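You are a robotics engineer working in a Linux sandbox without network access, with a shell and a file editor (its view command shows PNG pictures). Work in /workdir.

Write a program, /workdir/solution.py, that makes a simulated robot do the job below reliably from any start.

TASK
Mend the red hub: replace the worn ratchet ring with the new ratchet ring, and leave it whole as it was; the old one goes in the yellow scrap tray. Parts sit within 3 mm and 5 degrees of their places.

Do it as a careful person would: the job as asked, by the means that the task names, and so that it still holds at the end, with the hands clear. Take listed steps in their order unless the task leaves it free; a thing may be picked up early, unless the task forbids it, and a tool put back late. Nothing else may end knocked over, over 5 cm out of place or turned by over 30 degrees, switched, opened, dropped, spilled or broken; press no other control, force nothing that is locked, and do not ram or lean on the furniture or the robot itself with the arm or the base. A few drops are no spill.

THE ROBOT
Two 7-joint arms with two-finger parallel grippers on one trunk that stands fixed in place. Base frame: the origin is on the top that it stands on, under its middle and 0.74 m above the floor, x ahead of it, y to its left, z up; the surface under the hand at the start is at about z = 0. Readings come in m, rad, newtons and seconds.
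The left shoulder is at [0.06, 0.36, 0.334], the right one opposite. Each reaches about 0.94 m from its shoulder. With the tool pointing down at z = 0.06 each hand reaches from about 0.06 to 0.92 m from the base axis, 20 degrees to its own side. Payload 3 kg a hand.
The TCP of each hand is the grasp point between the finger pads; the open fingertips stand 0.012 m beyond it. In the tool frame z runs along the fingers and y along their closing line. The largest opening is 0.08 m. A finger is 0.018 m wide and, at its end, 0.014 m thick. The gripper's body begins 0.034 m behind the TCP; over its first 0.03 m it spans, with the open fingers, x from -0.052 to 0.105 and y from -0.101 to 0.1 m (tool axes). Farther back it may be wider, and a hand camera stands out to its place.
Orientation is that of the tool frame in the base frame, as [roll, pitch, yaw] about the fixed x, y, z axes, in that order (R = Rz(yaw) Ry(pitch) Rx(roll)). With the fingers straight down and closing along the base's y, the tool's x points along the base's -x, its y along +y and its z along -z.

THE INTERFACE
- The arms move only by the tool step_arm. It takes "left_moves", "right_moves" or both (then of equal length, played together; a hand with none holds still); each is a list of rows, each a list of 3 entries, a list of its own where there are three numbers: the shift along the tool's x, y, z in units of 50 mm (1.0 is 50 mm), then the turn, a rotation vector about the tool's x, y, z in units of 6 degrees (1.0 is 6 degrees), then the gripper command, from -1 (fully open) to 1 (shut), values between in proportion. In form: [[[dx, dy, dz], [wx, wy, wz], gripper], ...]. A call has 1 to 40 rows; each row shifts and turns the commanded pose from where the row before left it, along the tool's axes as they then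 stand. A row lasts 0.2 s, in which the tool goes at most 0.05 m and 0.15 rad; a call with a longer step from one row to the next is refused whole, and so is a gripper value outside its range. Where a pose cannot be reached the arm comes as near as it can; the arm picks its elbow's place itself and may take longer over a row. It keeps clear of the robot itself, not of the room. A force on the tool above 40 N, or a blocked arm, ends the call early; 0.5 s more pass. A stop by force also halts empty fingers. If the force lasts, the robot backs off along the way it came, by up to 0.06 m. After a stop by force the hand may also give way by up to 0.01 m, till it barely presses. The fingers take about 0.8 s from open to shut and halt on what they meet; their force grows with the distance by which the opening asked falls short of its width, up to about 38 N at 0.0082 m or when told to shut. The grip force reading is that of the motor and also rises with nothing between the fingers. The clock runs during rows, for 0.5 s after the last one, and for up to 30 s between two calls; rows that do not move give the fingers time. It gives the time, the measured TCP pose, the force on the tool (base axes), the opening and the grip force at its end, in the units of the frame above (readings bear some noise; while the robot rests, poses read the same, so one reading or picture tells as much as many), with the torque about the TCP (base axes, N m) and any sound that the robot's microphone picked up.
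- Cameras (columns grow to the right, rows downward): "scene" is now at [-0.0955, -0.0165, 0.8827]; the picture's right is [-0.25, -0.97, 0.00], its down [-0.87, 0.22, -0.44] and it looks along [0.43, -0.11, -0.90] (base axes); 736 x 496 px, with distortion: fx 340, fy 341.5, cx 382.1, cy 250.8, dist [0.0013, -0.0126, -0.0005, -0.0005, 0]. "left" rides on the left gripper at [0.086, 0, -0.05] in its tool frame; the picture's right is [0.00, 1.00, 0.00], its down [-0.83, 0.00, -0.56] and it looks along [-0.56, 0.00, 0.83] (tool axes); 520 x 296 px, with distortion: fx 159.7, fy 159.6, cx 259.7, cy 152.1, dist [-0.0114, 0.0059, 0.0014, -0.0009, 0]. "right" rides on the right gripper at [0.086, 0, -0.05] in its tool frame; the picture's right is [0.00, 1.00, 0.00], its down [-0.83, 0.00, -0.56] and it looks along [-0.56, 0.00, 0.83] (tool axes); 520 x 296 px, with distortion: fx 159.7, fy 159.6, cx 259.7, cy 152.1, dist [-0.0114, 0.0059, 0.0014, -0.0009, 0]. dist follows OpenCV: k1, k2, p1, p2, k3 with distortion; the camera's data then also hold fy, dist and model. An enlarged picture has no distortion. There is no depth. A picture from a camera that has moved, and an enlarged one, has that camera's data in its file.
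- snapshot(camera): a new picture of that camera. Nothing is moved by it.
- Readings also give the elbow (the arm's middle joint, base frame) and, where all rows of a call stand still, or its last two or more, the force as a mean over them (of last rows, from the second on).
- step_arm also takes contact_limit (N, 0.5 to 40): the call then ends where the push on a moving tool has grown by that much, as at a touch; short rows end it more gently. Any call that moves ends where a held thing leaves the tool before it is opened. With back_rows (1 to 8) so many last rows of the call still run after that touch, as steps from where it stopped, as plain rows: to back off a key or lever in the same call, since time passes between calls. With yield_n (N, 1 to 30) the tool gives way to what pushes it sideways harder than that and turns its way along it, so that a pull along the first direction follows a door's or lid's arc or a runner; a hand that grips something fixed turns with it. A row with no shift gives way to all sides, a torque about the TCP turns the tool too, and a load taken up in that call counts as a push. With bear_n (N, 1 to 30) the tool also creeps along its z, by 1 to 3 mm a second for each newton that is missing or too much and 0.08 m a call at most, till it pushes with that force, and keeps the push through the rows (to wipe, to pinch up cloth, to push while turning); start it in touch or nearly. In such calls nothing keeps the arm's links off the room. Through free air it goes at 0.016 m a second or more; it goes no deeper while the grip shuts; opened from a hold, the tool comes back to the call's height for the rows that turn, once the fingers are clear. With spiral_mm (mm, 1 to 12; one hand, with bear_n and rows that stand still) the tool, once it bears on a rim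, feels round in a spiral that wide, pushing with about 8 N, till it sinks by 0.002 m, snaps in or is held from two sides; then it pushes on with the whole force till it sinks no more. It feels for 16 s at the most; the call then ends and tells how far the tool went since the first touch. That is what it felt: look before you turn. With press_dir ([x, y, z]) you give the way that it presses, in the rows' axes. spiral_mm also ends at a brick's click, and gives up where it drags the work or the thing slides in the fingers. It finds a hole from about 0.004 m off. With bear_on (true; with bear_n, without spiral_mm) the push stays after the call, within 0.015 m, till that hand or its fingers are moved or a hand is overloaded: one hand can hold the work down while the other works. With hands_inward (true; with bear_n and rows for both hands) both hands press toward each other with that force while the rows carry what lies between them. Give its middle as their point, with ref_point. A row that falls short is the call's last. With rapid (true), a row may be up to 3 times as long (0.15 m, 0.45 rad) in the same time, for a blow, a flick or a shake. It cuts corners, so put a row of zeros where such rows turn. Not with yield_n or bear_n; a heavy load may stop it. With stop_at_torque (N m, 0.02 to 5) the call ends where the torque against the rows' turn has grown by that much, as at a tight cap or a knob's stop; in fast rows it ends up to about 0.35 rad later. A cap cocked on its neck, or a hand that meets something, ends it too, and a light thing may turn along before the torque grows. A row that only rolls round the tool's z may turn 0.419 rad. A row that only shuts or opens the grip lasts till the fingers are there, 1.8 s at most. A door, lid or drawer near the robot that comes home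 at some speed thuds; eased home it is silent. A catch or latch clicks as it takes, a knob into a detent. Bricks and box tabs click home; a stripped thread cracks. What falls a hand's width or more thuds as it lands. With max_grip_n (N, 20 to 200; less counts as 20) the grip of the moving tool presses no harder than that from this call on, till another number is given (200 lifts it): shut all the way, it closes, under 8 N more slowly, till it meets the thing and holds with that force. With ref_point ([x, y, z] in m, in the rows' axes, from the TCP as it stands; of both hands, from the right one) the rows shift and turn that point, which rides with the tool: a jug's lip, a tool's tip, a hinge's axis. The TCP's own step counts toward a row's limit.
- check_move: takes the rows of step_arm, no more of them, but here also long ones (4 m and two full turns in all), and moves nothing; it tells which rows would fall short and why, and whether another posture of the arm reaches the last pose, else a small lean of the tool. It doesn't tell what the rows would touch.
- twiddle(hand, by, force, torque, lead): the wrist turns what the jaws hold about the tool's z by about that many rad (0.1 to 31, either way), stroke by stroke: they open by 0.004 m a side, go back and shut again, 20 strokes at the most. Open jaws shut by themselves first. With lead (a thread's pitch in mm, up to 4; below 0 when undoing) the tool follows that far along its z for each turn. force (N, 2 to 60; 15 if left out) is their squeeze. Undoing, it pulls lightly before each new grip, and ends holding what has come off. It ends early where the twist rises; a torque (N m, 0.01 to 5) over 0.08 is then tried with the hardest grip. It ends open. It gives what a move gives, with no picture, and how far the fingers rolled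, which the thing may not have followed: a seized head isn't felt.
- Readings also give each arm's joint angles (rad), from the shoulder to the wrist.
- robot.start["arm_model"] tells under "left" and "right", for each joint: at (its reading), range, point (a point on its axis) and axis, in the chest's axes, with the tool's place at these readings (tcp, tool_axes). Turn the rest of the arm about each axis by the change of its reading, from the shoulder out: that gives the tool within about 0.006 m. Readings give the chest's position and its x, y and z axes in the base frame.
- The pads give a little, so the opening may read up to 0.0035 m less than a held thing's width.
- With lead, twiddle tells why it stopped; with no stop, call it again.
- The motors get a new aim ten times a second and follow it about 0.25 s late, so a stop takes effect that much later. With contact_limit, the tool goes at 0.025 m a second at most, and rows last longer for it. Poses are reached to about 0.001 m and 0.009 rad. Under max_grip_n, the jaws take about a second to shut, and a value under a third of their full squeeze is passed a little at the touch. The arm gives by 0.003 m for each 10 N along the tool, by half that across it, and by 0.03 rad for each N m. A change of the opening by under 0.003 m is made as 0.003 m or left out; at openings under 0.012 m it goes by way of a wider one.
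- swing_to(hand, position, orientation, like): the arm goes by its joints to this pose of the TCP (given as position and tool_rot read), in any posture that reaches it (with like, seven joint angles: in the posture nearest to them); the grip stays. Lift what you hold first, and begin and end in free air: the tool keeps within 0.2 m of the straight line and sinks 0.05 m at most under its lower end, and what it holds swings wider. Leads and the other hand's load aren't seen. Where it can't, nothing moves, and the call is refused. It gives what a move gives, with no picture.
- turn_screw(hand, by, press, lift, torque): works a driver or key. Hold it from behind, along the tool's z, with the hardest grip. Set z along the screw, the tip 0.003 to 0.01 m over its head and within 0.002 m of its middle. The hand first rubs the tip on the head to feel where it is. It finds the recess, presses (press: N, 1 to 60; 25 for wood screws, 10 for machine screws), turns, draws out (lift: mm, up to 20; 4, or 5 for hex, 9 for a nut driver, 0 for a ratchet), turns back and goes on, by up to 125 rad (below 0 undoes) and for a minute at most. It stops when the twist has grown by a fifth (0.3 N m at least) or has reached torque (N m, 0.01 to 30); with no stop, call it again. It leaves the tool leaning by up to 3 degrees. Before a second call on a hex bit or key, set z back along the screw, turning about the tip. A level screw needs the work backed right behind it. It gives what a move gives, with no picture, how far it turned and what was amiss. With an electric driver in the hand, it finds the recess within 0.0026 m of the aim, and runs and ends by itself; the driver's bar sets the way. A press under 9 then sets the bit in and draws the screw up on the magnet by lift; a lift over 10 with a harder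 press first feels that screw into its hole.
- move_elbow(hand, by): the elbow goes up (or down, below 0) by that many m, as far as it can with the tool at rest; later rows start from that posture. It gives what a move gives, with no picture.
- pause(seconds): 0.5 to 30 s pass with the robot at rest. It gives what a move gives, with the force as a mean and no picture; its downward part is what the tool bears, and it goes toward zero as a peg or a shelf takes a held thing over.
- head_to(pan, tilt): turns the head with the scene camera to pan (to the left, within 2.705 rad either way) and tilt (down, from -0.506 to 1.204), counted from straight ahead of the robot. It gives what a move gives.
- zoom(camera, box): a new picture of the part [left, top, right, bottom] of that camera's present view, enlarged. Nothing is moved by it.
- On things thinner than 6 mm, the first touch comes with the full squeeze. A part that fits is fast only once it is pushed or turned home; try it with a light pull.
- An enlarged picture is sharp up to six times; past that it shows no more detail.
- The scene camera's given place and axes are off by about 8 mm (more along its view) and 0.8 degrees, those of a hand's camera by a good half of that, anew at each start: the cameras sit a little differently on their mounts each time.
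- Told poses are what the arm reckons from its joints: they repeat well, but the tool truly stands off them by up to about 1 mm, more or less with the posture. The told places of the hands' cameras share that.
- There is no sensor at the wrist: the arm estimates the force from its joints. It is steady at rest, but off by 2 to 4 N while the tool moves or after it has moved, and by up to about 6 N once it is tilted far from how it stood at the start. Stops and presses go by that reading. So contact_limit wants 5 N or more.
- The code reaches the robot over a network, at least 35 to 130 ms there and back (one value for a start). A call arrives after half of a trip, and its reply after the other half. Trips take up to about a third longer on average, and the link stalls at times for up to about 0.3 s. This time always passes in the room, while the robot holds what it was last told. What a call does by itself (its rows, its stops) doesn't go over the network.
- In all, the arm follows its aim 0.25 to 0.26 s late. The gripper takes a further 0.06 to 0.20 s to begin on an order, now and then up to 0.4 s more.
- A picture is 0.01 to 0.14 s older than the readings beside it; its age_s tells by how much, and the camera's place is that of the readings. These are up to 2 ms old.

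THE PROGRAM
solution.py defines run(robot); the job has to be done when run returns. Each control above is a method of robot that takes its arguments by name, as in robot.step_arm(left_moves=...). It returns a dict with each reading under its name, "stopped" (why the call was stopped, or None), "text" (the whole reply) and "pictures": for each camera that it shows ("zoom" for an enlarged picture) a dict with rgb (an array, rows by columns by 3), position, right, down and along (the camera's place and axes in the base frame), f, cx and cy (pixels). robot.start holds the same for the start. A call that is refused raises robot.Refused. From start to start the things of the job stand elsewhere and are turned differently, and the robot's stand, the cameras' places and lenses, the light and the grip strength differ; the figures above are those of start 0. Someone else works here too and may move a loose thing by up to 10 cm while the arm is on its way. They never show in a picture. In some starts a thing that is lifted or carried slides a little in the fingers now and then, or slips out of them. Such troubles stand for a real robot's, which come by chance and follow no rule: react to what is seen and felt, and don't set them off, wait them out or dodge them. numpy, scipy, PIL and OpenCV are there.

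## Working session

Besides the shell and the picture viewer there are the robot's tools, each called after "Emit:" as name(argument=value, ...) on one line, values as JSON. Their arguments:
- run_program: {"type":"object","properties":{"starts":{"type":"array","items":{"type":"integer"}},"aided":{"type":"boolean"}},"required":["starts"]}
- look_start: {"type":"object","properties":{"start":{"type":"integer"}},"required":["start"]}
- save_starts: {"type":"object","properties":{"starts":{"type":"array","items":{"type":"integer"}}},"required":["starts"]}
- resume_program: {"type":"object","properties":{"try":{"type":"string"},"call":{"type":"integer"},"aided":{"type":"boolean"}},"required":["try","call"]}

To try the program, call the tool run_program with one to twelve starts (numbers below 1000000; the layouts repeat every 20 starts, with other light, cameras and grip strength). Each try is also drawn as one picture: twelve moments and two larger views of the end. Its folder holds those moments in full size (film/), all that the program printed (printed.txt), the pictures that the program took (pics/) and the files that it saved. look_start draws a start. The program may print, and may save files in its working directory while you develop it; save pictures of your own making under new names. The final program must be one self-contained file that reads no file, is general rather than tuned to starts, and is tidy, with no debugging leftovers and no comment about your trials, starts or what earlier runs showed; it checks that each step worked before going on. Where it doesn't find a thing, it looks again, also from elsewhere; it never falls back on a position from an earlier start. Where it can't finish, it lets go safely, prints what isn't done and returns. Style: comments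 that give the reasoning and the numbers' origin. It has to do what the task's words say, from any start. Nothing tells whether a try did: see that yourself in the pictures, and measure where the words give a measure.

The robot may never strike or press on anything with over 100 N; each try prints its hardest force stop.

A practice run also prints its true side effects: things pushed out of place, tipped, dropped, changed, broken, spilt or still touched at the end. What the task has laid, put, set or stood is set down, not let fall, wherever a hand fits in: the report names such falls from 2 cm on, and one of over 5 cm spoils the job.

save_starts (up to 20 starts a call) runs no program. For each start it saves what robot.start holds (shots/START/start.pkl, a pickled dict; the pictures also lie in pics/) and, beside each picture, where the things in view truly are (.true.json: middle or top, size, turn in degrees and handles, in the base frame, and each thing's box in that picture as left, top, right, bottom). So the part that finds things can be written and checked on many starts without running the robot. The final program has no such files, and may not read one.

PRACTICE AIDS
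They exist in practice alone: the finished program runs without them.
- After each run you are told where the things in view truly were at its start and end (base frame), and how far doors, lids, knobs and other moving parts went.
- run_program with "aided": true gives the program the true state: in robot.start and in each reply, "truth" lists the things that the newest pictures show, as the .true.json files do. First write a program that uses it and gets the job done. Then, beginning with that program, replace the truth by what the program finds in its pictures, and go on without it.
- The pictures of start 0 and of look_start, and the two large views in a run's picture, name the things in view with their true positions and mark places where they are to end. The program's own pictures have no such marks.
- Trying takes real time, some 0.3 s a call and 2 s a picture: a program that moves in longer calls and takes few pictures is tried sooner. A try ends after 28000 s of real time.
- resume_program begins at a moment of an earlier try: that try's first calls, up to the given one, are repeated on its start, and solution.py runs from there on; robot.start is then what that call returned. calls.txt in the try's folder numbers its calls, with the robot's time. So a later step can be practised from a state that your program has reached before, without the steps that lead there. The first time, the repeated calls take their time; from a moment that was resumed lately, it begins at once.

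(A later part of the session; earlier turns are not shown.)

```bash
cd /workdir && cat src/h_job.py
```

```text
# ---------------------------------------------------------------- the job

# Margins of fingers and hand: on the way, and at a grip where there is more or less room.
WIDE, ROOMY, SNUG, TIGHT = np.array([(20, 24), (8, 24), (4, 8), (0, 8)]) * MM
FAR = 0.25              # nearer to the hub, several of the survey's pictures show each place
ABOVE_HUB = 0.22        # TCP height from which the hub is looked at


class Job:
    def __init__(self, robot):
        self.robot = robot
        self.readings = dict(robot.start)
        self.arms = [Arm(robot, side, self.readings) for side in ("left", "right")]
        self.arm = None         # the arm that is out; the other one is parked
        self.bench = Bench([arm.shoulder for arm in self.arms])
        self.parts = self.cap, self.body, self.spring, self.worn, self.new = make_parts()
        self.new.where = "bench"
        self.hub_yaw = 0.0
        self.wall = 0.6         # no part of an arm goes farther ahead than this
        self.cap_is_fast = False
        self.first_overview = []
        self.first_survey = self.last_survey = {}
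        self.surveyed_around = None
        self.blocked = []       # places that looked bare on the map, but were not
        self.map_is_fresh = False       # it was made anew for the part that is in the hand

    # Getting about.

    def heights(self, without=None, likely=False):
        return self.bench.heights([part for part in self.parts if part is not without
                                   and part.pose is not None and not on_axle(part)], likely)

    def held(self):
        return next((part for part in self.parts if part.where == "hand"), None)

    def other(self, arm):
        return next(other for other in self.arms if other is not arm)

    def room(self, arm, heights, margins):
        """The parked arm's shoulder bulges 0.14 m to both sides, over the bench."""
        other, barred = self.other(arm), PLACES[..., 0] > self.wall
        for side in (-0.07, 0.07):
            barred |= away_from(other.shoulder + side * other.behind[:3, 1]) < 0.07
        return Room(np.where(barred, np.float32(2), heights), *margins)

    def route(self, start, goal, room):
        """The least height at which the arm can cross from start to goal, and its joint
        angles along that way: short swings, so that it keeps to what was checked."""
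        arm, part = self.arm, self.held()
        load = finger_points(arm.opening)
        if part:
            load = np.vstack([load, carry(part.in_hand, part.corners())])

        def clear(joints):
            tool = arm.forward(joints)[0]
            hand = np.vstack([carry(tool, HAND), arm.link_points(joints)])
            return not room.overlap(carry(tool, load) - [0, 0, 20 * MM], hand).any()

        low, high = sorted((start[2, 3], goal[2, 3]))
        # A far end may be in reach only lower down; then the way slopes.
        for z in np.r_[np.arange(high, 0.56, 0.02), np.arange(high - 0.03, low, -0.03), low]:
            first, last = (shift(z=max(z - pose[2, 3], 0)) @ pose for pose in (start, goal))
            ends = [arm.solve(first), arm.solve(last)]
            if ends[0] is None and gap(arm.tool, first)[0] < MM:
                ends[0] = arm.reading("joint angles")
            if ends[0] is None or ends[1] is None or z > goal[2, 3] and not arm.can_sink(goal, z):
                continue
            sweep = abs(ends[1] - ends[0]) @ [0.8, 0.7, 0.4, 0.5, 0.25, 0.25, 0.12]   # lever arms
            if all(map(clear, np.linspace(*ends, int(sweep / 0.02) + 2))):
                return z, np.linspace(*ends, int(sweep / 0.4) + 2)[1:]
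        return None

    def way_to(self, goal):
        """The routes to goal: direct, or else by way of the open air over the bench's
        middle, or else passing closer to things. None if there is no way."""
        arm = self.arm
        if arm.solve(goal) is not None:
            heights, detours = self.heights(), [[]]
            for z in (ABOVE_HUB, arm.home[2]):      # no higher than need be
                stop = np.r_[arm.home[:2], z]
                first, last = (shift(*stop - pose[:3, 3]) @ pose for pose in (arm.tool, goal))
                plumb = hand_down(stop)
                detours += [plumb], [first, last], [first, plumb], [plumb, last]
            for margins, stops in itertools.product((WIDE, TIGHT), detours):
                room, poses = self.room(arm, heights, margins), [arm.tool, *stops, goal]
                legs = (self.route(*ends, room) for ends in itertools.pairwise(poses))
                legs = list(itertools.takewhile(bool, legs))
                if len(legs) == len(poses) - 1:
                    return legs
        return None

    def climb(self, z):
        """Straight up to this height. Under the other arm's shoulder the robot halts;
        the hand is above everything on the bench by then, and first moves out sideways."""
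        arm = self.arm
        for _ in range(3):
            if z > arm.tool[2, 3] + MM and arm.rise(z - arm.tool[2, 3], 25 * MM):
                return False
            if arm.tool[2, 3] > z - 10 * MM:
                return True
            out = arm.tool[:2, 3] - self.other(arm).shoulder[:2]
            if norm(out) > 0.25 or arm.tool[2, 3] < 0.15:
                break
            arm.step(arm.rows(shift(*0.025 * out / norm(out)) @ arm.tool, 3 * MM), contact_limit=TOUCH)
        return False

    def travel(self, goal):
        """Up, across and down to goal. False if the arm does not get there."""
        arm, legs = self.arm, self.way_to(goal)
        if legs is None:
            return False
        for z, swings in legs:
            if not (self.climb(z) and all(arm.swing(joints) for joints in swings)):
                return False
        if gap(arm.tool, goal)[0] > 5 * MM:
            if not arm.can_go(goal) or arm.step(arm.rows(goal, 25 * MM)):
                return False
        return gap(arm.tool, goal)[0] < 10 * MM

    def approach(self, tool, opening, part):
        """To the height HOVER over this grip on the bench: quickly as far as it is
        sure to be clear, and from there on by feel."""
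        arm, hover = self.arm, shift(z=HOVER) @ tool
        joints = arm.solve(hover)
        depth = self.room(arm, self.heights(without=part), TIGHT).overlap(
            carry(hover, finger_points(opening)),
            np.vstack([carry(hover, HAND), arm.link_points(joints)])).max()
        over = depth + 25 * MM if depth else 0
        if not (self.travel(shift(z=over) @ hover) and arm.can_go(tool)):
            return False
        if self.held() is None:
            arm.open_to(opening)
        if over and arm.lower(hover) > 3 * MM:
            arm.rise(HOVER)
            return False
        return True

    def park(self):
        arm = self.arm
        arm.parked = arm.parked or self.travel(arm.aside) and arm.swing(arm.solve(arm.behind))
        return arm.parked

    def use(self, arm):
        if arm is not self.arm:
            if self.arm and not self.park():
                raise Stuck(f"the {self.arm.side} arm cannot get out of the way")
            self.arm = arm
        if arm.parked:
            arm.parked = not arm.swing(arm.solve(arm.aside))
        if not arm.pad_views:
            # Over the middle of the bench, with light things behind the black pads.
            for yaw in (0, -0.6, 0.6):
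                if self.travel(hand_down(arm.home, yaw, 25 * DEG)) and arm.find_mount():
                    arm.grey = bench_grey(arm.tiles())
                    return
            raise Stuck(f"the {arm.side} camera does not show its own fingers")

    def fitting(self, arm, tools, openings, heights, margins=(ROOMY, TIGHT)):
        """The numbers of those tool poses that the arm can take and has room for."""
        given = set()
        for margin in margins:
            room = self.room(arm, heights, margin)
            for number, (tool, opening) in enumerate(zip(tools, np.resize(openings, len(tools)))):
                fingers = carry(tool, finger_points(opening))
                if number in given or room.overlap(fingers, carry(tool, HAND)).any():
                    continue
                joints = arm.solve(tool)
                if (joints is not None and not room.overlap(hand=arm.link_points(joints)).any()
                        and arm.can_sink(tool, ABOVE_HUB)):
                    given.add(number)
                    yield number

    def heights_at_axle(self):
        """On the axle the fingers pass close by the hub, as the holds provide."""
        heights = self.heights()
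        heights[away_from(self.bench.hub[:3, 3]) < 0.033] = 0.108
        return heights

    def hub_hand(self, z, yaw=0.0):
        return hand_down((*self.bench.hub[:2, 3], z), self.hub_yaw + yaw)

    # Finding things.

    def survey(self, around):
        """Look down on the bench from five sides of this place, and map it."""
        arm, stations = self.arm, {}
        for x, y in around + [(-0.12, 0.13), (0.11, 0.13), (0, 0), (0.11, -0.13), (-0.12, -0.13)]:
            # At a tilt of 18 degrees the tiles reach from the robot's feet to the leaflets.
            # The same poses as at first are preferred, so that the pictures can be compared.
            for yaw in sorted(SPINS[::3], key=lambda yaw: (x, y, yaw) not in self.first_survey):
                tool = hand_down((x, y, 0.48), yaw, 18 * DEG) @ shift(-0.086, 0, 0.05)
                if self.travel(tool):
                    stations[x, y, yaw] = arm.tiles()
                    break
        if not stations:
            raise Stuck("the arm cannot get over the bench")
        arm.grey = bench_grey(views_of(stations))
        for view in views_of(stations):
            view.grey = arm.grey
        return stations

    def overview(self):
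        """The whole bench, its middle first, as the head's camera sees it with the arms parked."""
        width, height = self.robot.start["pictures"]["scene"]["rgb"].shape[1::-1]
        box, views = [0.2 * width, 0.15 * height, 0.8 * width, 0.75 * height], []
        for pan in (-0.7, 0.7, 0):
            self.robot.head_to(pan=pan, tilt=1.15)
            picture = self.robot.zoom(camera="scene", box=box)["pictures"]["zoom"]
            views.append(View(picture, camera_pose(picture)))
            views[-1].grey = bench_grey(views[-1:])
        return views[::-1]

    def hub_sightings(self):
        """Places where the head's camera sees something like the hub, best first."""
        self.first_overview = self.overview()
        for view in self.first_overview:
            dbg('scene', [(p, hub_likeness([view])[cell_of(p)]) for p in peaks(hub_likeness([view]), 0.08, 0.1)])  #D
            likeness = hub_likeness([view]) * (PLACES[..., 0] < self.wall - 0.15)
            yield from itertools.islice(peaks(likeness, 0.08, 0.15), 2)

    def arms_for(self, place):
        """An arm works best about half a metre from its shoulder."""
        return sorted(self.arms, key=lambda arm: abs(norm(place - arm.shoulder[:2]) - 0.5))

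    def find_hub(self):
        """Roughly with the head's camera, better from above, and finely close up."""
        for place in self.hub_sightings():
            self.arms = self.arms_for(place)
            self.use(self.arms[0])
            self.first_survey = self.survey(place)
            likeness = hub_likeness(views_of(self.first_survey)) * (away_from(place) < 0.06)
            dbg('survey hub', likeness.max(), PLACES[np.unravel_index(likeness.argmax(), CELLS)])  #D
            if likeness.max() < 0.4:
                continue
            self.surveyed_around = place
            self.bench.hub = shift(*next(peaks(likeness, 0.08, 0)))
            self.bench.survey(self.first_survey)
            tools = [hand_down((*self.bench.hub[:2, 3], AXLE_TOP - PALM), yaw) for yaw in SPINS]
            for number in self.fitting(self.arm, tools, OPEN, self.heights_at_axle()):
                if (self.travel(shift(z=ABOVE_HUB - tools[number][2, 3]) @ tools[number])
                        and self.arm.can_go(tools[number])):
                    self.hub_yaw = SPINS[number]
                    break
            if self.measure_whole_hub():
                self.wall = self.bench.hub[0, 3] + 0.38     # the room's is 0.44 m behind the hub
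                for part in (self.cap, self.body, self.spring, self.worn):
                    part.pose, part.near = self.seat(part), self.bench.hub[:2, 3]
                return
        raise Stuck("no red hub was found")

    def seat(self, part):
        return self.bench.hub @ shift(z=part.seat) @ turn(z=self.hub_yaw)

    def look_at_hub(self, yaw=0.0):
        if not self.travel(self.hub_hand(ABOVE_HUB, yaw)):
            return None
        outline = np.vstack([ring_of(29 * MM, 0.105), ring_of(15 * MM, 0.18)])
        return self.arm.look_at(carry(self.bench.hub, outline), 10 * MM)

    def measure_whole_hub(self):
        """Fit the hub as seen from three sides. That also shows the camera's tilt,
        which the short pads alone leave uncertain by some 0.4 degrees."""
        arm = self.arm
        shape = Shape(HUB.sections[0] / MM,
                      *[(p.shape.sections[0] + [0, p.seat]) / MM for p in (self.body, self.cap)])
        views = [view for view in map(self.look_at_hub, (0.9, -0.9, 0)) if view]
        if not views:
            return False
        moves = grid(span(12 * MM, MM), span(12 * MM, MM), [0])
        hub, _ = seek(shape, views, [self.bench.hub], moves, [MM, MM, MM, 1e-4], blur=MM)
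        edges = [edges_seen(shape, hub, view, None) for view in views]

        def model(numbers):
            mount, pose = arm.told_mount @ nudge(numbers[:6]), shift(*numbers[6:]) @ hub
            return arm.pad_model(mount) + [(view, inv(view.tool @ mount) @ pose, *e)
                                           for view, e in zip(views, edges)]

        error = inv(arm.told_mount) @ arm.mount
        numbers = fit(model, np.r_[error[:3, 3], rotvec(error), 0, 0, 0],
                      MOUNT_SPREAD + [2 * MM] * 3, reaches=(4, 3, 3, 2, 2), prior=np.zeros(9))
        agreement = np.mean([view.agreement(*rest) for view, *rest in model(numbers)[2:]])
        dbg('whole hub', agreement, hub[:3, 3] + numbers[6:], numbers[:6] * 1000, rotvec(error) * 1000)  #D
        if agreement < 0.3:
            return False
        arm.mount = arm.told_mount @ nudge(numbers[:6])
        self.bench.hub = shift(*hub[:3, 3] + numbers[6:])
        for view in views_of(self.first_survey) + views:
            view.camera = view.tool @ arm.mount
        self.bench.survey(self.first_survey)
        for view in views:
            self.bench.refine(view)
        return True

    def measure_axle(self):
        """The bare axle shows its place best, and from the very posture that threads it."""
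        self.use(self.arms[0])
        view = self.look_at_hub()
        if view:
            moves = grid(span(2 * MM, 0.5 * MM), span(2 * MM, 0.5 * MM), [0])
            hub, agreement = seek(HUB, [view], [self.bench.hub], moves, [MM, MM, 0.3 * MM, 1e-4])
            dbg('axle', agreement, hub[:3, 3], (hub - self.bench.hub)[:3, 3] * 1000)  #D
            if agreement > 0.4:
                self.bench.hub = shift(*hub[:3, 3])
                return
        raise Stuck("the axle is not bare")

    def check(self, part, pose, within=10 * MM):
        """Look whether the part is about at this pose on the bench; note how it truly is."""
        view = self.arm.look_at(carry(pose, part.corners()), within + 15 * MM)
        moves = grid(span(within, MM), span(within, MM), [0])
        found, agreement = seek(part.shape, [view], [pose], moves, [MM, MM, 0.2 * MM, 0.3 * DEG],
                                self.bench.hub, blur=0.7 * MM)
        part.pose, part.near = None, pose[:2, 3]
        if shows(part, found, agreement, [view], least=0.4):
            part.pose = part.afloat(right_way(part, found, [view]))
        return part.pose is not None

    def check_axle(self, part):
        """Look whether the part is on the axle, and whether it sits home there."""
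        views = [self.look_at_hub()]
        seat = self.seat(part)
        if not views[0]:
            raise Stuck("the arm cannot get over the hub")
        play = LOOSE * (part is self.cap)
        moves = grid(span(1.5 * MM, 0.5 * MM), span(1.5 * MM, 0.5 * MM), np.arange(-MM, 1.5 * MM + play, MM))
        costs = [0.03 * norm(moves, axis=1) / MM]
        pose, agreement = seek(part.shape, views, [seat], moves, [0.5 * MM] * 3 + [DEG],
                               self.bench.hub, costs)
        off = (pose - seat)[:3, 3]
        dbg('   seat', part.name, off * 1000)  #D
        if (shows(part, pose, agreement, views, self.bench.hub, part.least) and lean(pose) < 3.5 * DEG
                and norm(off[:2]) < 2.5 * MM and -1.5 * MM < off[2] < 1.5 * MM + play):
            part.pose, part.where = shift(*off[:2]) @ seat, "hub"
            return True
        # Not home. It may hang anywhere up the axle, also askew: that takes two views.
        views += [view for view in [self.look_at_hub(1.2) or self.look_at_hub(-1.2)] if view]
        askew = [turn(*np.array([np.cos(a), np.sin(a)]) * tip * DEG)
                 for tip in (12, 25) for a in np.arange(8) * np.pi / 4]
        guesses = [shift(z=z - part.seat) @ seat @ part.middle @ tipped @ inv(part.middle)
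                   for z in np.arange(part.seat + 4 * MM, AXLE_TOP + 5 * MM, 10 * MM)
                   for tipped in [np.eye(4), *askew]]
        moves = grid(span(3 * MM, 1.5 * MM), span(3 * MM, 1.5 * MM), span(5 * MM, MM))
        pose, agreement = seek(part.shape, views, guesses, moves, [MM] * 3 + [3 * DEG],
                               self.bench.hub, blur=0.7 * MM, tries=6)
        found = shows(part, pose, agreement, views, self.bench.hub, part.least)
        part.pose, part.where = (pose, "axle") if found else (None, "bench")
        return found

    def inspect(self, part, place, sides=2, least=0.45):
        """Look whether the part lies at this place, and how."""
        for arm in sorted(self.arms, key=lambda arm: arm is not self.arm):
            views = list(itertools.islice(self.close_ups(arm, place), sides))
            if views:
                return self.identify(part, place, views, least)
        return False

    def close_ups(self, arm, place):
        """Pictures of this place from different sides, as near as there is room."""
        taken = []
        for z in (0.08, 0.14, 0.22, 0.37):
            # Back from the place, so that it shows 35 degrees off the vertical.
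            back = min(0.7 * (z + 0.05) - 0.086, 0.07)
            tools = [shift(*place) @ turn(z=yaw) @ hand_down((-back, 0, z)) for yaw in SPINS]
            for number in self.fitting(arm, tools, OPEN, self.heights(), [ROOMY]):
                tool = tools[number]
                if (any(gap(tool, other)[1] < 70 * DEG for other in taken)
                        or self.hidden(np.r_[place, 0.01], (tool @ arm.mount)[:3, 3])):
                    continue
                self.use(arm)
                if self.travel(tool):
                    arm.open_to(OPEN)
                    view = arm.look_at([[*place, 0.01]], 0.055)
                    self.bench.refine(view)
                    taken.append(tool)
                    yield view

    def hidden(self, point, eye):
        """Whether the hub or a part stands in the line of sight from eye to this point."""
        way = np.linspace(point, eye, 40)[3:]
        things = [(self.bench.hub, 0.04, 0.18)]
        things += [(part.pose @ part.middle, part.shape.radius + 5 * MM, part.height + 5 * MM)
                   for part in self.parts if part.pose is not None and part.where == "bench"]
        return any(((norm(way[:, :2] - pose[:2, 3], axis=1) < radius) & (way[:, 2] < top)).any()
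                   for pose, radius, top in things if norm(point[:2] - pose[:2, 3]) > 0.015)

    def identify(self, part, place, views, least):
        """Fit the part as standing, as lying on its side, and as propped up by something.
        The likelier ways get a head start, as the others fit more by chance. One
        picture tells too little about those. On its side, the body's foot tips it by 4 degrees."""
        ways = [((0, 180), np.arange(0, 21, 2), 0.5, 0.08),
                ((94 if part is self.body else 90,), [-1, 0, 1, 3, 5, 7, 9.5], 3, 0.03),
                ((15, 30, 45, 60, 75, 110, 135, 160), [-0.5, 1.5, 9.5], 4, 0)]
        steps, fits = span(12 * MM, MM), []
        for tips, levels, tipping, head_start in ways if len(views) > 1 else ways[:1]:
            moves, poses = grid(steps, steps, np.array(levels) * MM), resting_poses(part, place, tips)
            pose, agreement = seek(part.shape, views, poses, moves, [MM, MM, 0.5 * MM, tipping * DEG],
                                   costs=[0.004 * moves[:, 2] / MM] * len(poses), blur=0.3 * MM, tries=8)
            fits.append((agreement + head_start, agreement, pose))
        dbg('   identify', len(views), *['%.2f/%.0f' % (f[1], lean(f[2]) / DEG) for f in fits])  #D
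        _, agreement, pose = max(fits, key=lambda entry: entry[0])
        if not shows(part, pose, agreement, views, least=least):
            return False
        pose = right_way(part, pose, views)
        part.pose, part.near = part.afloat(levelled(pose) if lean(pose) < 6 * DEG else pose), place
        part.where = "tray" if part is self.worn and self.in_tray(part) else "bench"
        self.bench.forget((pose @ part.middle)[:3, 3], part.shape.radius + 8 * MM)
        return True

    def spot_new_ring(self, stations, least=0.66):
        """Other things are yellow too. But in a survey their edges agree with
        a ring's by about 0.6 at the most, and the ring's own by 0.7 to 0.9."""
        def likeness(place):
            near = [view for view in views if view.holds(view.project([*place, 0]), 15)]
            moves = grid(span(8 * MM, MM), span(8 * MM, MM), [0])
            return seek(RING, near, [shift(*place)], moves, [MM, MM, 0.2 * MM, 1e-4])[1] if near else 0

        views = views_of(stations)
        yellow = blobs(mean_of(views, [coloured(view, "gold") for view in views], 5 * MM), RING.radius)
        places = itertools.islice(peaks(yellow * (PLACES[..., 0] < self.wall - 0.05), 0.04, 0.03), 15)
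        places = sorted(places, key=likeness, reverse=True)
        dbg('ring', [(p, likeness(p)) for p in places[:4]])  #D
        return any(likeness(place) > least and self.inspect(self.new, place) for place in places[:3])

    def find_new_ring(self):
        """Before anything is taken apart. It gets two more looks, each less choosy."""
        if not (self.spot_new_ring(self.first_survey)
                or any(self.spot_new_ring(self.resurvey(), least) for least in (0.45, 0.2))):
            raise Stuck("the new ring was not found")

    def resurvey(self, further=None):
        """Map the bench round the hub anew, or add the bench round a further place."""
        if further is None:
            self.last_survey = self.survey(self.surveyed_around)
        else:
            self.last_survey = self.last_survey | self.survey(further)
        self.bench.survey(self.last_survey)
        for part in self.parts:
            if part.pose is not None and part.where == "bench":
                self.bench.forget((part.pose @ part.middle)[:3, 3], part.shape.radius + 8 * MM)
        return self.last_survey

    def patches(self, part, views, earlier=(), fewest=1):
        """For each cell, how much these views show a patch there that may be the part: of its
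        size, best in its colour, neither a shadow nor another part, and not in earlier views."""
        masks = [~bare(view) * (0.4 + 0.6 * coloured(view, part.colour)) for view in views]
        for mask, view, before in zip(masks, views, earlier):
            mask *= changed(view, before)
        merit = blobs(mean_of(views, masks, part.height / 2, fewest), part.shape.radius)
        merit *= away_from(self.bench.hub[:3, 3]) > 0.02
        for other in self.parts:
            if other.pose is not None:
                merit[away_from((other.pose @ other.middle)[:3, 3]) < other.shape.radius + 8 * MM] *= 0.2
        return merit

    def search_bench(self, part):
        """Look closely where the bench has changed since the first survey, and
        first near where the part was lost. A fallen part rolls some 0.3 m."""
        stations = self.resurvey()
        # The new ring may have fallen back to where it lay, and then nothing has changed.
        if part is self.new and self.spot_new_ring(stations):
            return True
        pairs = [pair for key in stations for pair in zip(stations[key], self.first_survey.get(key, []))]
        if not pairs:
            return False
        merit = self.patches(part, *zip(*pairs), fewest=3) / (1 + (away_from(part.near) / 0.3) ** 2)
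        merit *= cv2.dilate((self.heights() > 0).astype(np.uint8), disc(2))
        dbg('likely', part.name, ' '.join('(%.3f,%.3f)%.2f' % (*p, merit[cell_of(p)]) for p in itertools.islice(peaks(merit, 0.03, 0.02), 5)))  #D
        return any(self.inspect(part, place, least=part.proof(merit[cell_of(place)]))
                   for place in itertools.islice(peaks(merit, 0.03, 0.07), 4))

    def search_afar(self, part):
        """Far from the hub, only the head's camera has seen the bench before."""
        self.park()
        merit = self.patches(part, self.overview(), self.first_overview)
        for place, radius in [(self.bench.hub[:3, 3], FAR)] + [(arm.shoulder, 0.14) for arm in self.arms]:
            merit[away_from(place) < radius] = 0
        dbg('afar', part.name, ' '.join('(%.3f,%.3f)%.2f' % (*p, merit[cell_of(p)]) for p in itertools.islice(peaks(merit, 0.05, 0.02), 5)))  #D
        for place in itertools.islice(peaks(merit * (PLACES[..., 0] < self.wall), 0.05, 0.1), 2):
            self.use(self.arms_for(place)[0])
            further = np.array([self.surveyed_around[0], np.clip(place[1], -0.5, 0.5)])
            views, least = views_of(self.resurvey(further)), part.proof(merit[cell_of(place)])
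            # So far off, the head's camera errs by some 2 cm; the hand's shows the place better.
            finer = self.patches(part, views) * (away_from(place) < 0.035)
            if self.inspect(part, next(peaks(finer, 0.03, 0), place), least=least):
                return True
        return False

    def search(self, part):
        """First where it was last, unless the search before this one has led nowhere."""
        print(f"looking for the {part.name}")
        looks = [self.search_bench, self.check_axle]
        if on_axle(part) != (part.searches > 0):
            looks.reverse()
        part.searches += 1
        for look in looks + [self.search_afar]:
            self.use(self.arms[0])
            if look(part):
                return
        raise Trouble(f"the {part.name} was not found")
```

```bash
cd /workdir && cat src/i_job2.py
```

```text
    # Taking and putting.

    def ways_in(self, part, arms):
        """Arms and grips for the part, the best first. Where the map leaves no room
        at all it may only be too cautious, so the least cramped grips come last."""
        pose = part.pose
        if on_axle(part):
            heights, choices = self.heights_at_axle(), [[end_grips(part, pose)]]
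        else:
            heights = self.heights(without=part, likely=True)
            if self.bench.tray:
                np.maximum(heights, self.bench.tray.fence((pose @ part.middle)[:3, 3]), out=heights)
            choices = (kind(part, pose) for kind in (useful_grips, spare_grips))
        chances = []
        for arm, grips in (pair for families in choices for pair in itertools.product(arms, families)):
            tools = [tool for tool, _ in grips]
            openings = [breadth(part, inv(tool) @ pose) + SLACK for tool in tools]
            for number in itertools.islice(self.fitting(arm, tools, openings, heights, (ROOMY, SNUG)), 4):
                yield arm, *grips[number]
            chances += [(arm, *pair) for pair in zip(grips, openings)]

        doubts = {}
        rooms = {arm: [self.room(arm, heights, margins) for margins in (SNUG, (0, 0))] for arm in arms}
        for arm, (tool, tilt), opening in chances:
            fingers, hand = carry(tool, finger_points(opening)), carry(tool, HAND)
            near, inside = (room.overlap(fingers, hand) for room in rooms[arm])
            # The map is up to 50 mm too high. The hand feels a touch, but the forearm does not.
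            joints = arm.solve(tool) if near.any() and inside.max() < 50 * MM else None
            if (joints is not None and not rooms[arm][1].overlap(hand=arm.link_points(joints)).any()
                    and arm.can_sink(tool, ABOVE_HUB)):
                doubt = np.count_nonzero(near) + 2 * inside.sum() / MM + 5.5 * arms.index(arm)
                doubts.setdefault(doubt, (arm, tool, tilt))
        for doubt in sorted(doubts)[:12]:
            yield doubts[doubt]

    def take(self, part, arms):
        """Grip the part and lift it clear."""
        if on_axle(part):
            self.use(self.arms[0])
            arms = self.arms[:1]
            if not self.check_axle(part):
                raise Trouble(f"the {part.name} is not on the hub")
        planned, part.square = part.pose, on_axle(part) or lean(part.pose) < STANDING
        for attempt, (arm, tool, part.tilt) in enumerate(self.ways_in(part, arms)):
            dbg('   grip', part.name, arm.side, tool[:3, 3], np.degrees([np.pi - lean(tool), part.tilt]))  #D
            self.use(arm)
            widest = breadth(part, inv(tool) @ planned)
            if on_axle(part):
                if not (self.travel(shift(z=ABOVE_HUB - tool[2, 3]) @ tool) and arm.can_go(tool)):
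                    continue
                arm.open_to(widest + SLACK)
            elif not self.approach(tool, widest + SLACK, part):
                continue
            elif not self.still_there(part):
                raise Trouble(f"the {part.name} is no longer where it was")
            elif gap(part.pose, planned)[1] > 90 * DEG:
                raise Trouble(f"the {part.name} lies the other way round")
            # Where the fingers keep meeting something, a shallower grip has to do.
            if arm.lower(self.off_the_axle(part.pose @ inv(planned) @ tool)) < min(2 + attempt, 5) * MM:
                break
            arm.rise(HOVER)
            part.pose = planned
        else:
            part.pose = None        # a fresh map may show more room
            raise Trouble(f"the {part.name} lies where no hand can grip it")

        arm.open_to(0)
        part.in_hand, part.gripped = inv(arm.tool) @ part.pose, min(arm.opening, part.width)
        # The pads give, so the opening reads up to 3.5 mm under the width. A fallen part may
        # be taken by its faces. The body's foot is 5 mm wider, and a finger fits in its hollow.
        endways = part.in_hand[1, 2]
        narrowest = part.width if abs(endways) < 0.3 else min(0.8 * part.width, part.height)
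        if not narrowest - 4.5 * MM < arm.opening < widest + (1 if part.square else 6) * MM:
            self.let_go(part)
            raise Trouble(f"the fingers missed the {part.name}")
        sunk = max(part.height - arm.opening, 0) * round(endways)
        part.in_hand[1, 3] -= (part.in_hand @ part.middle)[1, 3] + sunk / 2     # the jaws centre it
        way = AXLE_TOP + 15 * MM - part.pose[2, 3] if on_axle(part) else 20 * MM
        part.pose, part.where, part.searches = None, "hand", 0
        self.map_is_fresh = False
        # The cap takes up to 25 N, for which the arm stretches by 8 mm: so slowly at first.
        if arm.rise(14 * MM, 2 * MM) or arm.rise(way - 8 * MM):
            raise Trouble(f"the {part.name} does not come free")

    def still_there(self, part):
        """A last look before the grip. Something may hide the part from here, so it counts
        for nothing where a search has found the part again after just such a look."""
        pose, missed = part.pose, part.missed
        if not self.check(part, pose):
            part.missed = pose
            if missed is not None and gap(missed @ part.middle, pose @ part.middle)[0] < 5 * MM:
                part.pose = pose
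        return part.pose is not None

    def off_the_axle(self, tool):
        """Raised, if the gripper's body would otherwise come down on the axle's top."""
        if norm((tool - self.bench.hub)[:2, 3]) > 0.02:
            return tool
        top = carry(inv(tool) @ self.bench.hub, ring_of(6.1 * MM, AXLE_TOP))
        return shift(z=max(0, (top[:, 2].min() + PALM - MM) / tool[2, 2])) @ tool

    def let_go(self, part):
        """Open, and draw the hand straight up and off the part."""
        self.arm.open_to(max(self.arm.opening + SLACK, part.release()))
        # A slip is reported late, when the hand has gone on by a few centimetres.
        part.where = "axle" if norm((self.arm.tool - self.bench.hub)[:2, 3]) < 0.07 else "bench"
        part.pose, part.near = None, self.arm.tool[:2, 3]
        self.arm.rise(HOVER, 8 * MM)

    def measure_in_hand(self, part):
        """See how the part sits in the fingers now; it may have slid or tipped."""
        arm = self.arm
        pose = arm.tool @ part.in_hand
        if arm.opening > part.gripped - 4 * MM:
            view = arm.look_at(carry(pose, part.corners()), 9 * MM)
            slides = grid(span(8 * MM, 0.5 * MM), span(0.5 * MM, 0.5 * MM), span(13 * MM, 0.5 * MM))
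            tips = span(24 * DEG, 4 * DEG)
            middle = shift(*(part.in_hand @ part.middle)[:3, 3])
            guesses = [arm.tool @ middle @ turn(y=tip) @ inv(middle) @ part.in_hand for tip in tips]
            # Depth shows only faintly in one view, so no change is assumed without cause.
            costs = [0.006 * abs(slides[:, 0]) / MM + 0.002 * abs(slides[:, 2]) / MM
                     + 0.003 * abs(tip) / DEG for tip in tips]
            pose, agreement = seek(part.shape, [view], guesses, slides @ arm.tool[:3, :3].T,
                                   [0.7 * MM] * 3 + [DEG], costs=costs, blur=0.2 * MM)
            dbg('   in hand', (inv(arm.tool) @ pose - part.in_hand)[:3, 3] * 1000, rotvec(inv(arm.tool) @ pose @ inv(part.in_hand)) / DEG)  #D
            if shows(part, pose, agreement, [view]):
                # Along the line of sight, the picture is no surer than what was expected.
                pose, sight = inv(arm.tool) @ pose, arm.mount[:3, 3] - middle[:3, 3]
                deeper = (pose @ part.middle - middle)[:3, 3] @ sight / norm(sight)
                part.in_hand = shift(*-np.clip(deeper / 2, -MM, MM) * sight / norm(sight)) @ pose
                return True
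            return False
        raise Trouble(f"the {part.name} is no longer in the fingers")

    def spots(self):
        """Bare places on the bench, the best first: roomy, about 13 cm from the hub,
        and not so near the robot's own body that the arm is cramped."""
        room = cv2.distanceTransform((self.heights() == 0).astype(np.uint8), cv2.DIST_L2, 5) * CELL
        merit = 1 + 3 * np.minimum(room, 0.055) - 0.6 * abs(away_from(self.bench.hub[:3, 3]) - 0.13)
        for place, wanted in [(np.zeros(2), 0.24)] + [(arm.shoulder, 0.3) for arm in self.arms]:
            merit -= (wanted - away_from(place)).clip(0)
        for place in self.blocked:
            merit[away_from(place) < 0.03] = 0
        return list(itertools.islice(peaks(merit * (room > 0.03), 0.03, 0), 100))

    def set_down(self, part, places, level, taker=None):
        """Set the held part down at the best of these places, on a surface this high; if a
        taker is named, so that this arm has a useful grip on it. False if there is no way."""
        arm = self.arm
        yaw = np.arctan2(-arm.tool[0, 1], arm.tool[1, 1])

        def tool_for(place, spin, tip):
            pose = hand_down((0, 0, 0), yaw + spin, part.tilt + tip) @ part.in_hand
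            if part.square and not tip:
                pose = levelled(pose)
            pose = shift(*place - (pose @ part.middle)[:2, 3]) @ pose
            tool = part.rested(pose, level) @ inv(part.in_hand)
            return shift(z=max(0, SKIM - carry(tool, HAND)[:, 2].min())) @ tool

        def settled(pose):
            return part.rested(levelled(pose) if lean(pose) < part.topples else pose, level)

        heights, opening = self.heights(likely=True), part.release()
        resting = settled(tool_for(np.zeros(2), 0, 0) @ part.in_hand)
        grips = [tool for family in useful_grips(part, resting) for tool, _ in family]

        @functools.cache
        def handy(x, y, spin):
            tools = [shift(x, y) @ turn(z=spin) @ tool for tool in grips]
            # Turning a part takes much room, and it may roll a little first.
            margins = [TIGHT if lean(resting) < STANDING else ROOMY]
            return next(self.fitting(taker, tools, opening, heights, margins), -1) >= 0

        def ways_down():
            """A flat part may be set down on its edge, for more room or more reach."""
            for tip in TILTS[abs(TILTS) <= max(part.topples - 40 * DEG, 0) * part.square]:
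                choices = [(place, spin, tip) for place in places for spin in SPINS]
                tools = [tool_for(*choice) for choice in choices]
                numbers = (number for number in self.fitting(arm, tools, opening, heights) if not taker
                           or handy(*choices[number][0], choices[number][1] * (lean(resting) > STANDING)))
                for number in itertools.islice(numbers, 4):
                    yield tools[number], choices[number]

        for tool, choice in ways_down():
            dbg('   down', part.name, arm.side, tool[:3, 3], np.degrees([part.tilt, choice[2]]))  #D
            if not self.approach(tool, opening, part):
                continue
            self.measure_in_hand(part)
            if not (self.map_is_fresh or self.still_free(part, choice[0], level)):
                self.give_up(choice[0], "something has moved")
            # Aimed 3 mm too deep, so that it is the touch that ends the way.
            if arm.lower(shift(z=-3 * MM) @ tool_for(*choice)) > 12 * MM:
                arm.rise(HOVER)
                self.give_up(choice[0], "something is in the way")
            pose = arm.tool @ part.in_hand
            arm.rise(0.7 * MM)
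            self.let_go(part)
            part.where = "bench"
            self.check(part, settled(pose), 10 * MM if lean(pose) < 5 * DEG else 20 * MM)
            return True
        return False

    def give_up(self, place, why):
        """This place cannot be used, so the map is wrong and has to be made anew."""
        self.blocked.append(place)
        self.resurvey()
        self.map_is_fresh = True
        raise Trouble(f"{why} where the {self.held().name} was to go")

    def still_free(self, part, place, level):
        """Someone else works here too, so a place is looked at just before it is used."""
        patch = np.vstack([ring_of(radius * MM, level) for radius in (6, 12, 18, 24)]) + [*place, 0]
        view = self.arm.look_at(patch, 20 * MM)
        pixels = view.project(patch)
        load = view.project(carry(self.arm.tool @ part.in_hand, part.corners()))
        pixels = pixels[pixels[:, 1] < load[:, 1].min() - 20]
        wanted = coloured(view, "gold") if level else plain(view, 2).astype(np.float32)
        dbg('   free', len(pixels), sample(wanted, pixels[None]).mean() if len(pixels) else -1)  #D
        return not len(pixels) or sample(wanted, pixels[None]).mean() > 0.9

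    def in_tray(self, part):
        """Whether the part has yellow all round it, as the tray may have been moved."""
        around = ring_of(part.shape.radius + 7 * MM, TRAY_FLOOR) + [*part.pose[:2, 3], 0]
        view = self.arm.look_at(around, 10 * MM)
        dbg('   in tray', sample(coloured(view, "gold"), view.project(around)[None]).mean())  #D
        return sample(coloured(view, "gold"), view.project(around)[None]).mean() > 0.7

    def tray_places(self):
        """Places well inside the tray, as it stands now, the middle first."""
        if self.bench.tray is None:
            self.resurvey()
        if self.bench.tray is None:
            raise Stuck("no yellow tray was found")
        depth = self.bench.tray.depth(PLACES)
        return list(peaks(depth, 0.01, 0.032))

    def thread(self, part):
        """Lower the held part over the axle to its seat, and let go of it there.
        False if it is held at a tilt for which the hand has no room at the hub."""
        arm = self.arm

        def tool_for(z, spin):
            pose = hand_down((0, 0, 0), self.hub_yaw + spin, part.tilt) @ part.in_hand
            pose = shift(*(self.bench.hub - pose)[:3, 3] + [0, 0, z]) @ levelled(pose)
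            return pose @ inv(part.in_hand)

        tools = [tool_for(part.seat, spin) for spin in SPINS]
        for number in self.fitting(arm, tools, part.release(), self.heights_at_axle(), [TIGHT]):
            if self.travel(tool_for(AXLE_TOP + 28 * MM, SPINS[number])):
                break
        else:
            return False
        spin = SPINS[number]
        for _ in range(3):
            self.measure_in_hand(part)
            home = self.off_the_axle(tool_for(part.seat - MM, spin))
            arm.lower(tool_for(AXLE_TOP + 3 * MM, spin))
            self.slide_on(home, 2.5 * MM + LOOSE * (part is self.cap))
            dbg('   thread', part.name, (arm.tool - home)[:3, 3] * 1000)  #D
            if (arm.tool @ part.in_hand)[2, 3] < AXLE_TOP - 4 * MM:
                break
            arm.rise(28 * MM)       # it stands on the axle's top: measure again
        else:
            raise Trouble(f"the {part.name} does not go over the axle")
        self.let_go(part)
        self.check_axle(part)
        return True

    def slide_on(self, home, near):
        """Down the axle till the hand is this near home. Its bevels take up about 1 mm
        of error, at some 12 N; where the part stops on a rim, it is tried all round."""
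        arm = self.arm
        for aside in [np.zeros(3)] * 2 + list(ring_of(1.2 * MM, 0, 6)[[0, 3, 1, 5, 2, 4]]):
            left = arm.tool[2, 3] - home[2, 3]
            if left < near:
                return
            if aside.any():
                arm.step(arm.rows(shift(*aside[:2], left + 1.5 * MM) @ home, 3 * MM))
            if not arm.rise(home[2, 3] - arm.tool[2, 3], 2 * MM, contact_limit=14):
                return

    def press_cap(self):
        """Push the cap home with the shut fingers, for a grip can pull it out again as it
        opens. It snaps in at up to about 25 N, and the robot itself stops at 40 N. The arm
        gives by 0.3 mm for each newton, so a step of 1.5 mm adds 5 N at the most."""
        arm, cap = self.arms[0], self.cap
        for _ in range(3):
            self.bring(cap, "hub")
            self.use(arm)
            if not self.travel(self.hub_hand(ABOVE_HUB)):
                raise Stuck("the arm cannot get over the hub")
            arm.open_to(0)
            snaps = arm.heard.count("snap")
            arm.lower(self.hub_hand(cap.seat + cap.height + TIPS - 2 * MM))
            for _ in range(20):
                home = arm.heard.count("snap") > snaps or arm.reading("force")[2] > 30
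                if home or arm.rise(-1.5 * MM, 0.75 * MM):
                    break
            arm.rise(14 * MM, 2 * MM)
            arm.open_to(OPEN)
            self.check_axle(cap)
            # A picture hardly tells loose from fast, but coming loose makes a pop.
            self.cap_is_fast = cap.where == "hub" and arm.heard.rfind("snap") > arm.heard.rfind("pop")
            if self.cap_is_fast:
                return
        raise Stuck("the end cap does not stay home")

    # The order of the work.

    def advance(self, part, goal):
        """Do the next thing that brings this part nearer to its goal."""
        main, other = self.arms
        if part.where != "hand":
            if part.pose is None:
                return self.search(part)
            # The arm that takes it should be one that can also deliver it.
            arms = [other, main] if goal == "tray" and part.relayed else [main, other]
            self.take(part, arms)
        fit_for_axle = part.square and part.tilt in TILTS[:4] and self.arm is main
        if goal == "hub" and fit_for_axle and self.thread(part):
            return
        if goal == "tray" and self.set_down(part, self.tray_places(), TRAY_FLOOR):
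            if part.pose is not None and self.in_tray(part):
                part.where = "tray"
            return
        # By way of the bench it gets a better grip, or comes to the other arm.
        part.relayed = goal == "tray" and self.arm is main
        if not any(self.set_down(part, self.spots(), 0, taker)
                   for taker in (other if part.relayed else main, None)):
            raise Stuck(f"there is no place for the {part.name}")

    def bring(self, part, goal):
        """Step by step till the part is there, or the same trouble has come five times."""
        troubles = collections.Counter()
        for _ in range(30):
            if part.where == goal and part.pose is not None:
                return
            try:
                self.advance(part, goal)
            except Trouble as trouble:
                print(trouble)
                if part.where == "hand" and self.arm.opening < part.gripped - 4 * MM:
                    self.robot.pause(seconds=3)     # it may still be rolling
                    self.let_go(part)
                troubles[str(trouble)] += 1
                if troubles[str(trouble)] == 5:
                    break
        raise Stuck(f"the {part.name} did not get to the {goal}")

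    def mend(self):
        """The whole job, in the leaflet's order."""
        for arm in self.arms:       # back from the wall, before anything is swung
            if arm.tool[0, 3] > 0.46:
                arm.step(arm.rows(shift(x=0.46 - arm.tool[0, 3]) @ arm.tool, 25 * MM))
        for arm in self.arms + self.arms[:1]:       # the second may have been in the first one's way
            self.arm = arm
            self.park()
        self.arm = None
        self.find_hub()
        self.find_new_ring()
        for part in (self.cap, self.body, self.spring):
            self.bring(part, "bench")
        self.bring(self.worn, "tray")
        self.measure_axle()
        for part in (self.new, self.spring, self.body, self.cap):
            self.bring(part, "hub")
        self.press_cap()
        if not self.inspect(self.worn, self.worn.pose[:2, 3], sides=1):     # someone may have moved it
            self.worn.pose = None
        self.bring(self.worn, "tray")

    def unfinished(self):
        """The steps that are still to do."""
        steps = [] if self.worn.where == "tray" else ["the worn ring has to go in the tray"]
        order = self.new, self.spring, self.body, self.cap
        steps += [f"the {part.name} has to go on the hub"
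                  for part in itertools.dropwhile(lambda part: part.where == "hub", order)]
        return steps + ([] if self.cap_is_fast else ["the end cap has to be pressed home"])

    def leave(self):
        """Put down what is still in the hand, and take the hand away from the work."""
        part = self.held()
        if part:
            with reported("no good place to put it down"):
                self.set_down(part, self.spots(), 0)
        with reported("the hand is not clear"):
            if self.held():         # then straight down, till it stands on whatever is there
                self.arm.rise(-self.arm.tool[2, 3], 2 * MM, contact_limit=TOUCH)
                self.let_go(part)
            if self.arm and not self.park():
                self.arm.rise(HOVER)


@contextlib.contextmanager
def reported(what):
    """Whatever goes wrong is printed, so that the hand can still let go and leave."""
    try:
        yield
    except Exception as reason:
        print(f"{what}: {reason}")
        dbg(traceback.format_exc())  #D


def run(robot):
    job = Job(robot)
    with reported("the job has stopped"):
        job.mend()
        print("The hub is mended, and the worn ring lies in the scrap tray.")
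    for step in job.unfinished():
        print(f"Not done: {step}.")
    job.leave()
```

```bash
cd /workdir && cat dev/flip.py dev/turns.py dev/drop.py dev/build.py dev/ed.py dev/t.sh dev/rec.py; ls runs | tail -5
```

```text
DROP_N=0
_rw=right_way; _F=[True]; _PROF=[]
def right_way(part,pose,views):
    out=_rw(part,pose,views)
    if part.name!='new ring': return out
    t=_truth(part)
    for view in views:
        eye=carry(inv(pose@part.middle),view.camera[:3,3])
        face=carry(pose,ring_of(12.2*MM,part.height*(eye[2]>0),144))
        _PROF.append((len(_JOB[0].robot.log),t and t['tilt'],lean(pose)/DEG,eye[2]/norm(eye),np.log(sample(view.smooth[...,:2].mean(2),view.project(face)[None])[0]+.01)))
    _pk.dump(_PROF,open('prof.pkl','wb'))
    eye=carry(inv(pose@part.middle),views[0].camera[:3,3])
    return out@part.middle@turn(y=np.pi)@inv(part.middle) if _F[0] and abs(eye[2])>.3*norm(eye) else out
def _mend(s):
    for a in s.arms:
        if a.tool[0,3]>.46: a.step(a.rows(shift(x=.46-a.tool[0,3])@a.tool,25*MM))
    for s.arm in s.arms+s.arms[:1]: s.park()
    s.arm=None; s.find_hub(); s.find_new_ring(); p=s.new
    for _ in range(8):
        if p.pose is not None and lean(p.pose)<.3: break
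        try:
            if p.pose is None and p.where!='hand': s.search(p); continue
            if p.where!='hand': s.take(p,s.arms)
            s.set_down(p,s.spots(),0,s.arms[0])
        except Trouble as e:
            print(e)
            if p.where=='hand' and s.arm.opening<p.gripped-.004: s.let_go(p)
    _F[0]=False; place=p.pose[:2,3]
    for v in itertools.islice(s.close_ups(s.arm,place),4): s.identify(p,place,[v],.4)
    for yaw in (0,1.5,-1.5):
      for tilt in (0,.6,-.4):
        if s.travel(hand_down((*place,.07),yaw,tilt)) if next(s.fitting(s.arm,[hand_down((*place,.07),yaw,tilt)],OPEN,s.heights()),-1)==0 else 0:
            pose=p.pose; s.check(p,pose); p.pose=pose
Job.mend=_mend
exec(open('dev/base.py').read())
dbg=lambda *a:None
src('a','b','c','d','e','f','g')
for p in make_parts():
    for tip in (180,90+4*(p.name[0]=='f')):
        pose=p.rested(turn(y=tip*DEG),0); gs=turning_grips(p,pose)
        S=sorted({(round(np.degrees(np.arcsin(-t[2,0])*-1)),round(l/DEG)) for t,l in gs})
        print(p.name,tip,len(gs),S[:40])

# ---- dev only
import random as _r
_r.seed()
_JOB=[]; _init=Job.__init__; _TRUTH={}
_NAMES={'end cap':'axle end cap','freehub body':'black freehub body','spring':'ratchet spring','worn ring':'worn ratchet ring','new ring':'new ratchet ring'}
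def _i(s,r): _init(s,r); _JOB.append(s)
Job.__init__=_i
def _truth(p,look=False):
    job=_JOB[0]
    if look: job.robot.snapshot(camera='scene')
    for n,k,o in job.robot.log[::-1][:12]:
        if isinstance(o,dict):
            for t in o.get('truth') or []:
                if t['name']==_NAMES[p.name]: return t
def _tell(p,what):
    t=_truth(p)
    if t and p.pose is not None:
        e=((p.pose@p.middle)[:3,3]-t['centre'])*1000; bad=norm(e)>3 or abs(lean(p.pose)/DEG-t['tilt'])>12 and p.name not in('spring','worn ring')
        if bad or what=='identify': dbg('## WRONG' if bad else '## RIGHT',what,p.name,e.round(1),'lean %.0f'%(lean(p.pose)/DEG),'true',t['centre'],t['tilt'])
    elif p.pose is None: dbg('## MISSED',what,p.name,t and (t['centre'],t['tilt']))
    else: dbg('## NOTRUTH',what,p.name,p.pose[:3,3])
_id=Job.identify; _ch=Job.check
def _identify(s,p,*a,**k):
    ok=_id(s,p,*a,**k); _tell(p,'identify'); return ok
def _check(s,p,*a,**k):
    ok=_ch(s,p,*a,**k); _tell(p,'check'); return ok
Job.identify=_identify; Job.check=_check
_swing=Arm.swing; _DROPS={}
def _sw(s,j):
    ok=_swing(s,j); job=_JOB[0]; p=job.held()
    if p and _DROPS.get(p.name,0)<DROP_N and _r.random()<DROP_P.get(p.name,0) and norm((s.tool-job.bench.hub)[:2,3])>.03:
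        _DROPS[p.name]=_DROPS.get(p.name,0)+1; dbg('## DROP',p.name,s.tool[:3,3])
        s.grip=1-2*(s.opening+.006)/OPEN; a=_r.random()*6.283; d=np.array([np.cos(a),np.sin(a),0])*.25; w=np.array([_r.uniform(-1,1),_r.uniform(-1,1),0])*.4
        s.step([[d.tolist(),w.tolist(),1.0],[d.tolist(),w.tolist(),s.grip],[d.tolist(),w.tolist(),s.grip]]+[[(-d).tolist(),(-w).tolist(),s.grip]]*3); s.open_to(0)
        raise Trouble("the part slipped out of the fingers")
    return ok
Arm.swing=_sw
DROP_N=1
DROP_P={'end cap':.3,'freehub body':.3,'spring':.3,'worn ring':.15,'new ring':.45}
# build.py [final | extra dev files...]; lines ending in '#D' are dev-only
import sys,glob
src=''.join(open(f).read() for f in sorted(glob.glob('/workdir/src/*.py')))
if sys.argv[1:]==['final']:
    src=''.join(l for l in src.splitlines(True) if not l.rstrip().endswith('#D'))
else:
    src+=''.join('\n'+open(f).read() for f in sys.argv[1:])+open('/workdir/dev/rec.py').read()
compile(src,'solution.py','exec'); open('/workdir/solution.py','w').write(src)
print(len(src.splitlines()),'lines')
def sub(f,a,b):
    import glob
    f=glob.glob(f'/workdir/src/{f}_*.py')[0]; s=open(f).read()
    assert s.count(a)==1,(f,s.count(a),a[:60]); open(f,'w').write(s.replace(a,b))
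def cut(f,a,z,b):
    "replace from a up to (not including) z"
    import glob
    f=glob.glob(f'/workdir/src/{f}_*.py')[0]; s=open(f).read()
    assert s.count(a)==1,(f,s.count(a),a[:60]); i=s.index(a); j=s.index(z,i+len(a)) if z else len(s)
    open(f,'w').write(s[:i]+b+s[j:])
#!/bin/bash
# t.sh run [from] [to]: terse story with call numbers
awk -v lo=${2:-0} -v hi=${3:-99999} '{ if ($1 ~ /^[0-9]+$/) {n=$1; if ($0 !~ /stopped/) next; $0="   stop " $3 " " $5 $6 $7 " " $11} if (n>=lo && n<=hi) print n, $0 }' /workdir/runs/$1/out.txt | grep -v " seat \| free \| in hand \|scene \|survey hub\|whole hub\| ring \[(\|in tray\|looking for\|slipped out\| identify [12] \|axle 0" | grep -v "${X:-shows}" | sed 's/np.float[0-9]*//g; s/array//g; s/freehub //; s/end cap/cap/; s/  */ /g; s/\[ /[/g; s/\(\.[0-9][0-9][0-9]\)[0-9]*/\1/g' | cut -c1-${W:-130}


# ---- dev only
import pickle as _pk, builtins as _b, traceback as _tb, time as _tm
_OUT=open('out.txt','w')
def dbg(*a):
    _OUT.write(' '.join(np.array2string(x,precision=4,suppress_small=True) if isinstance(x,np.ndarray) else (f'{x:.4g}' if isinstance(x,(float,np.floating)) else str(x)) for x in a)+'\n'); _OUT.flush()
def print(*a): dbg('##',*a); _b.print(*a)
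class Rec:
    def __init__(s,r): s._r=r; s.start=r.start; s.Refused=r.Refused; s.log=[('start',{},r.start)]
    def __getattr__(s,n):
        def f(**k):
            try: out=getattr(s._r,n)(**k)
            except s._r.Refused as e:
                s.log.append((n,k,str(e))); dbg(' ',len(s.log)-1,n,'REFUSED',str(e)[:200]); raise
            s.log.append((n,k,out))
            if n in('step_arm','swing_to'):
                side=k.get('hand') or ('left' if 'left_moves' in k else 'right')
                ex=[l for l in out['text'].split('\n') if l.startswith('heard') or 'out of reach' in l]
                dbg(' ',len(s.log)-1,n[:5],side[0],out['time'],out[side+'_position'],out[side+'_force'],out[side+'_opening'],np.round(out[side+'_joint angles'],2).tolist()[:3],(out['stopped'] or '')[:70],*[e[:90] for e in ex])
            elif n=='check_move' and 'short: row' in out['text']: dbg(' ',len(s.log)-1,out['text'][:200])
            elif n=='zoom': dbg(' ',len(s.log)-1,'zoom')
            return out
        return f
_run=run
def run(robot):
    r=Rec(robot); t=_tm.process_time()
    try: _run(r)
    except Exception: dbg(_tb.format_exc()); raise
    finally: dbg('## cpu',_tm.process_time()-t,'calls',len(r.log)); _pk.dump(r.log,open('log.pkl','wb'))
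035_start172
035_start173
035_start174
035_start179
035_start180
```

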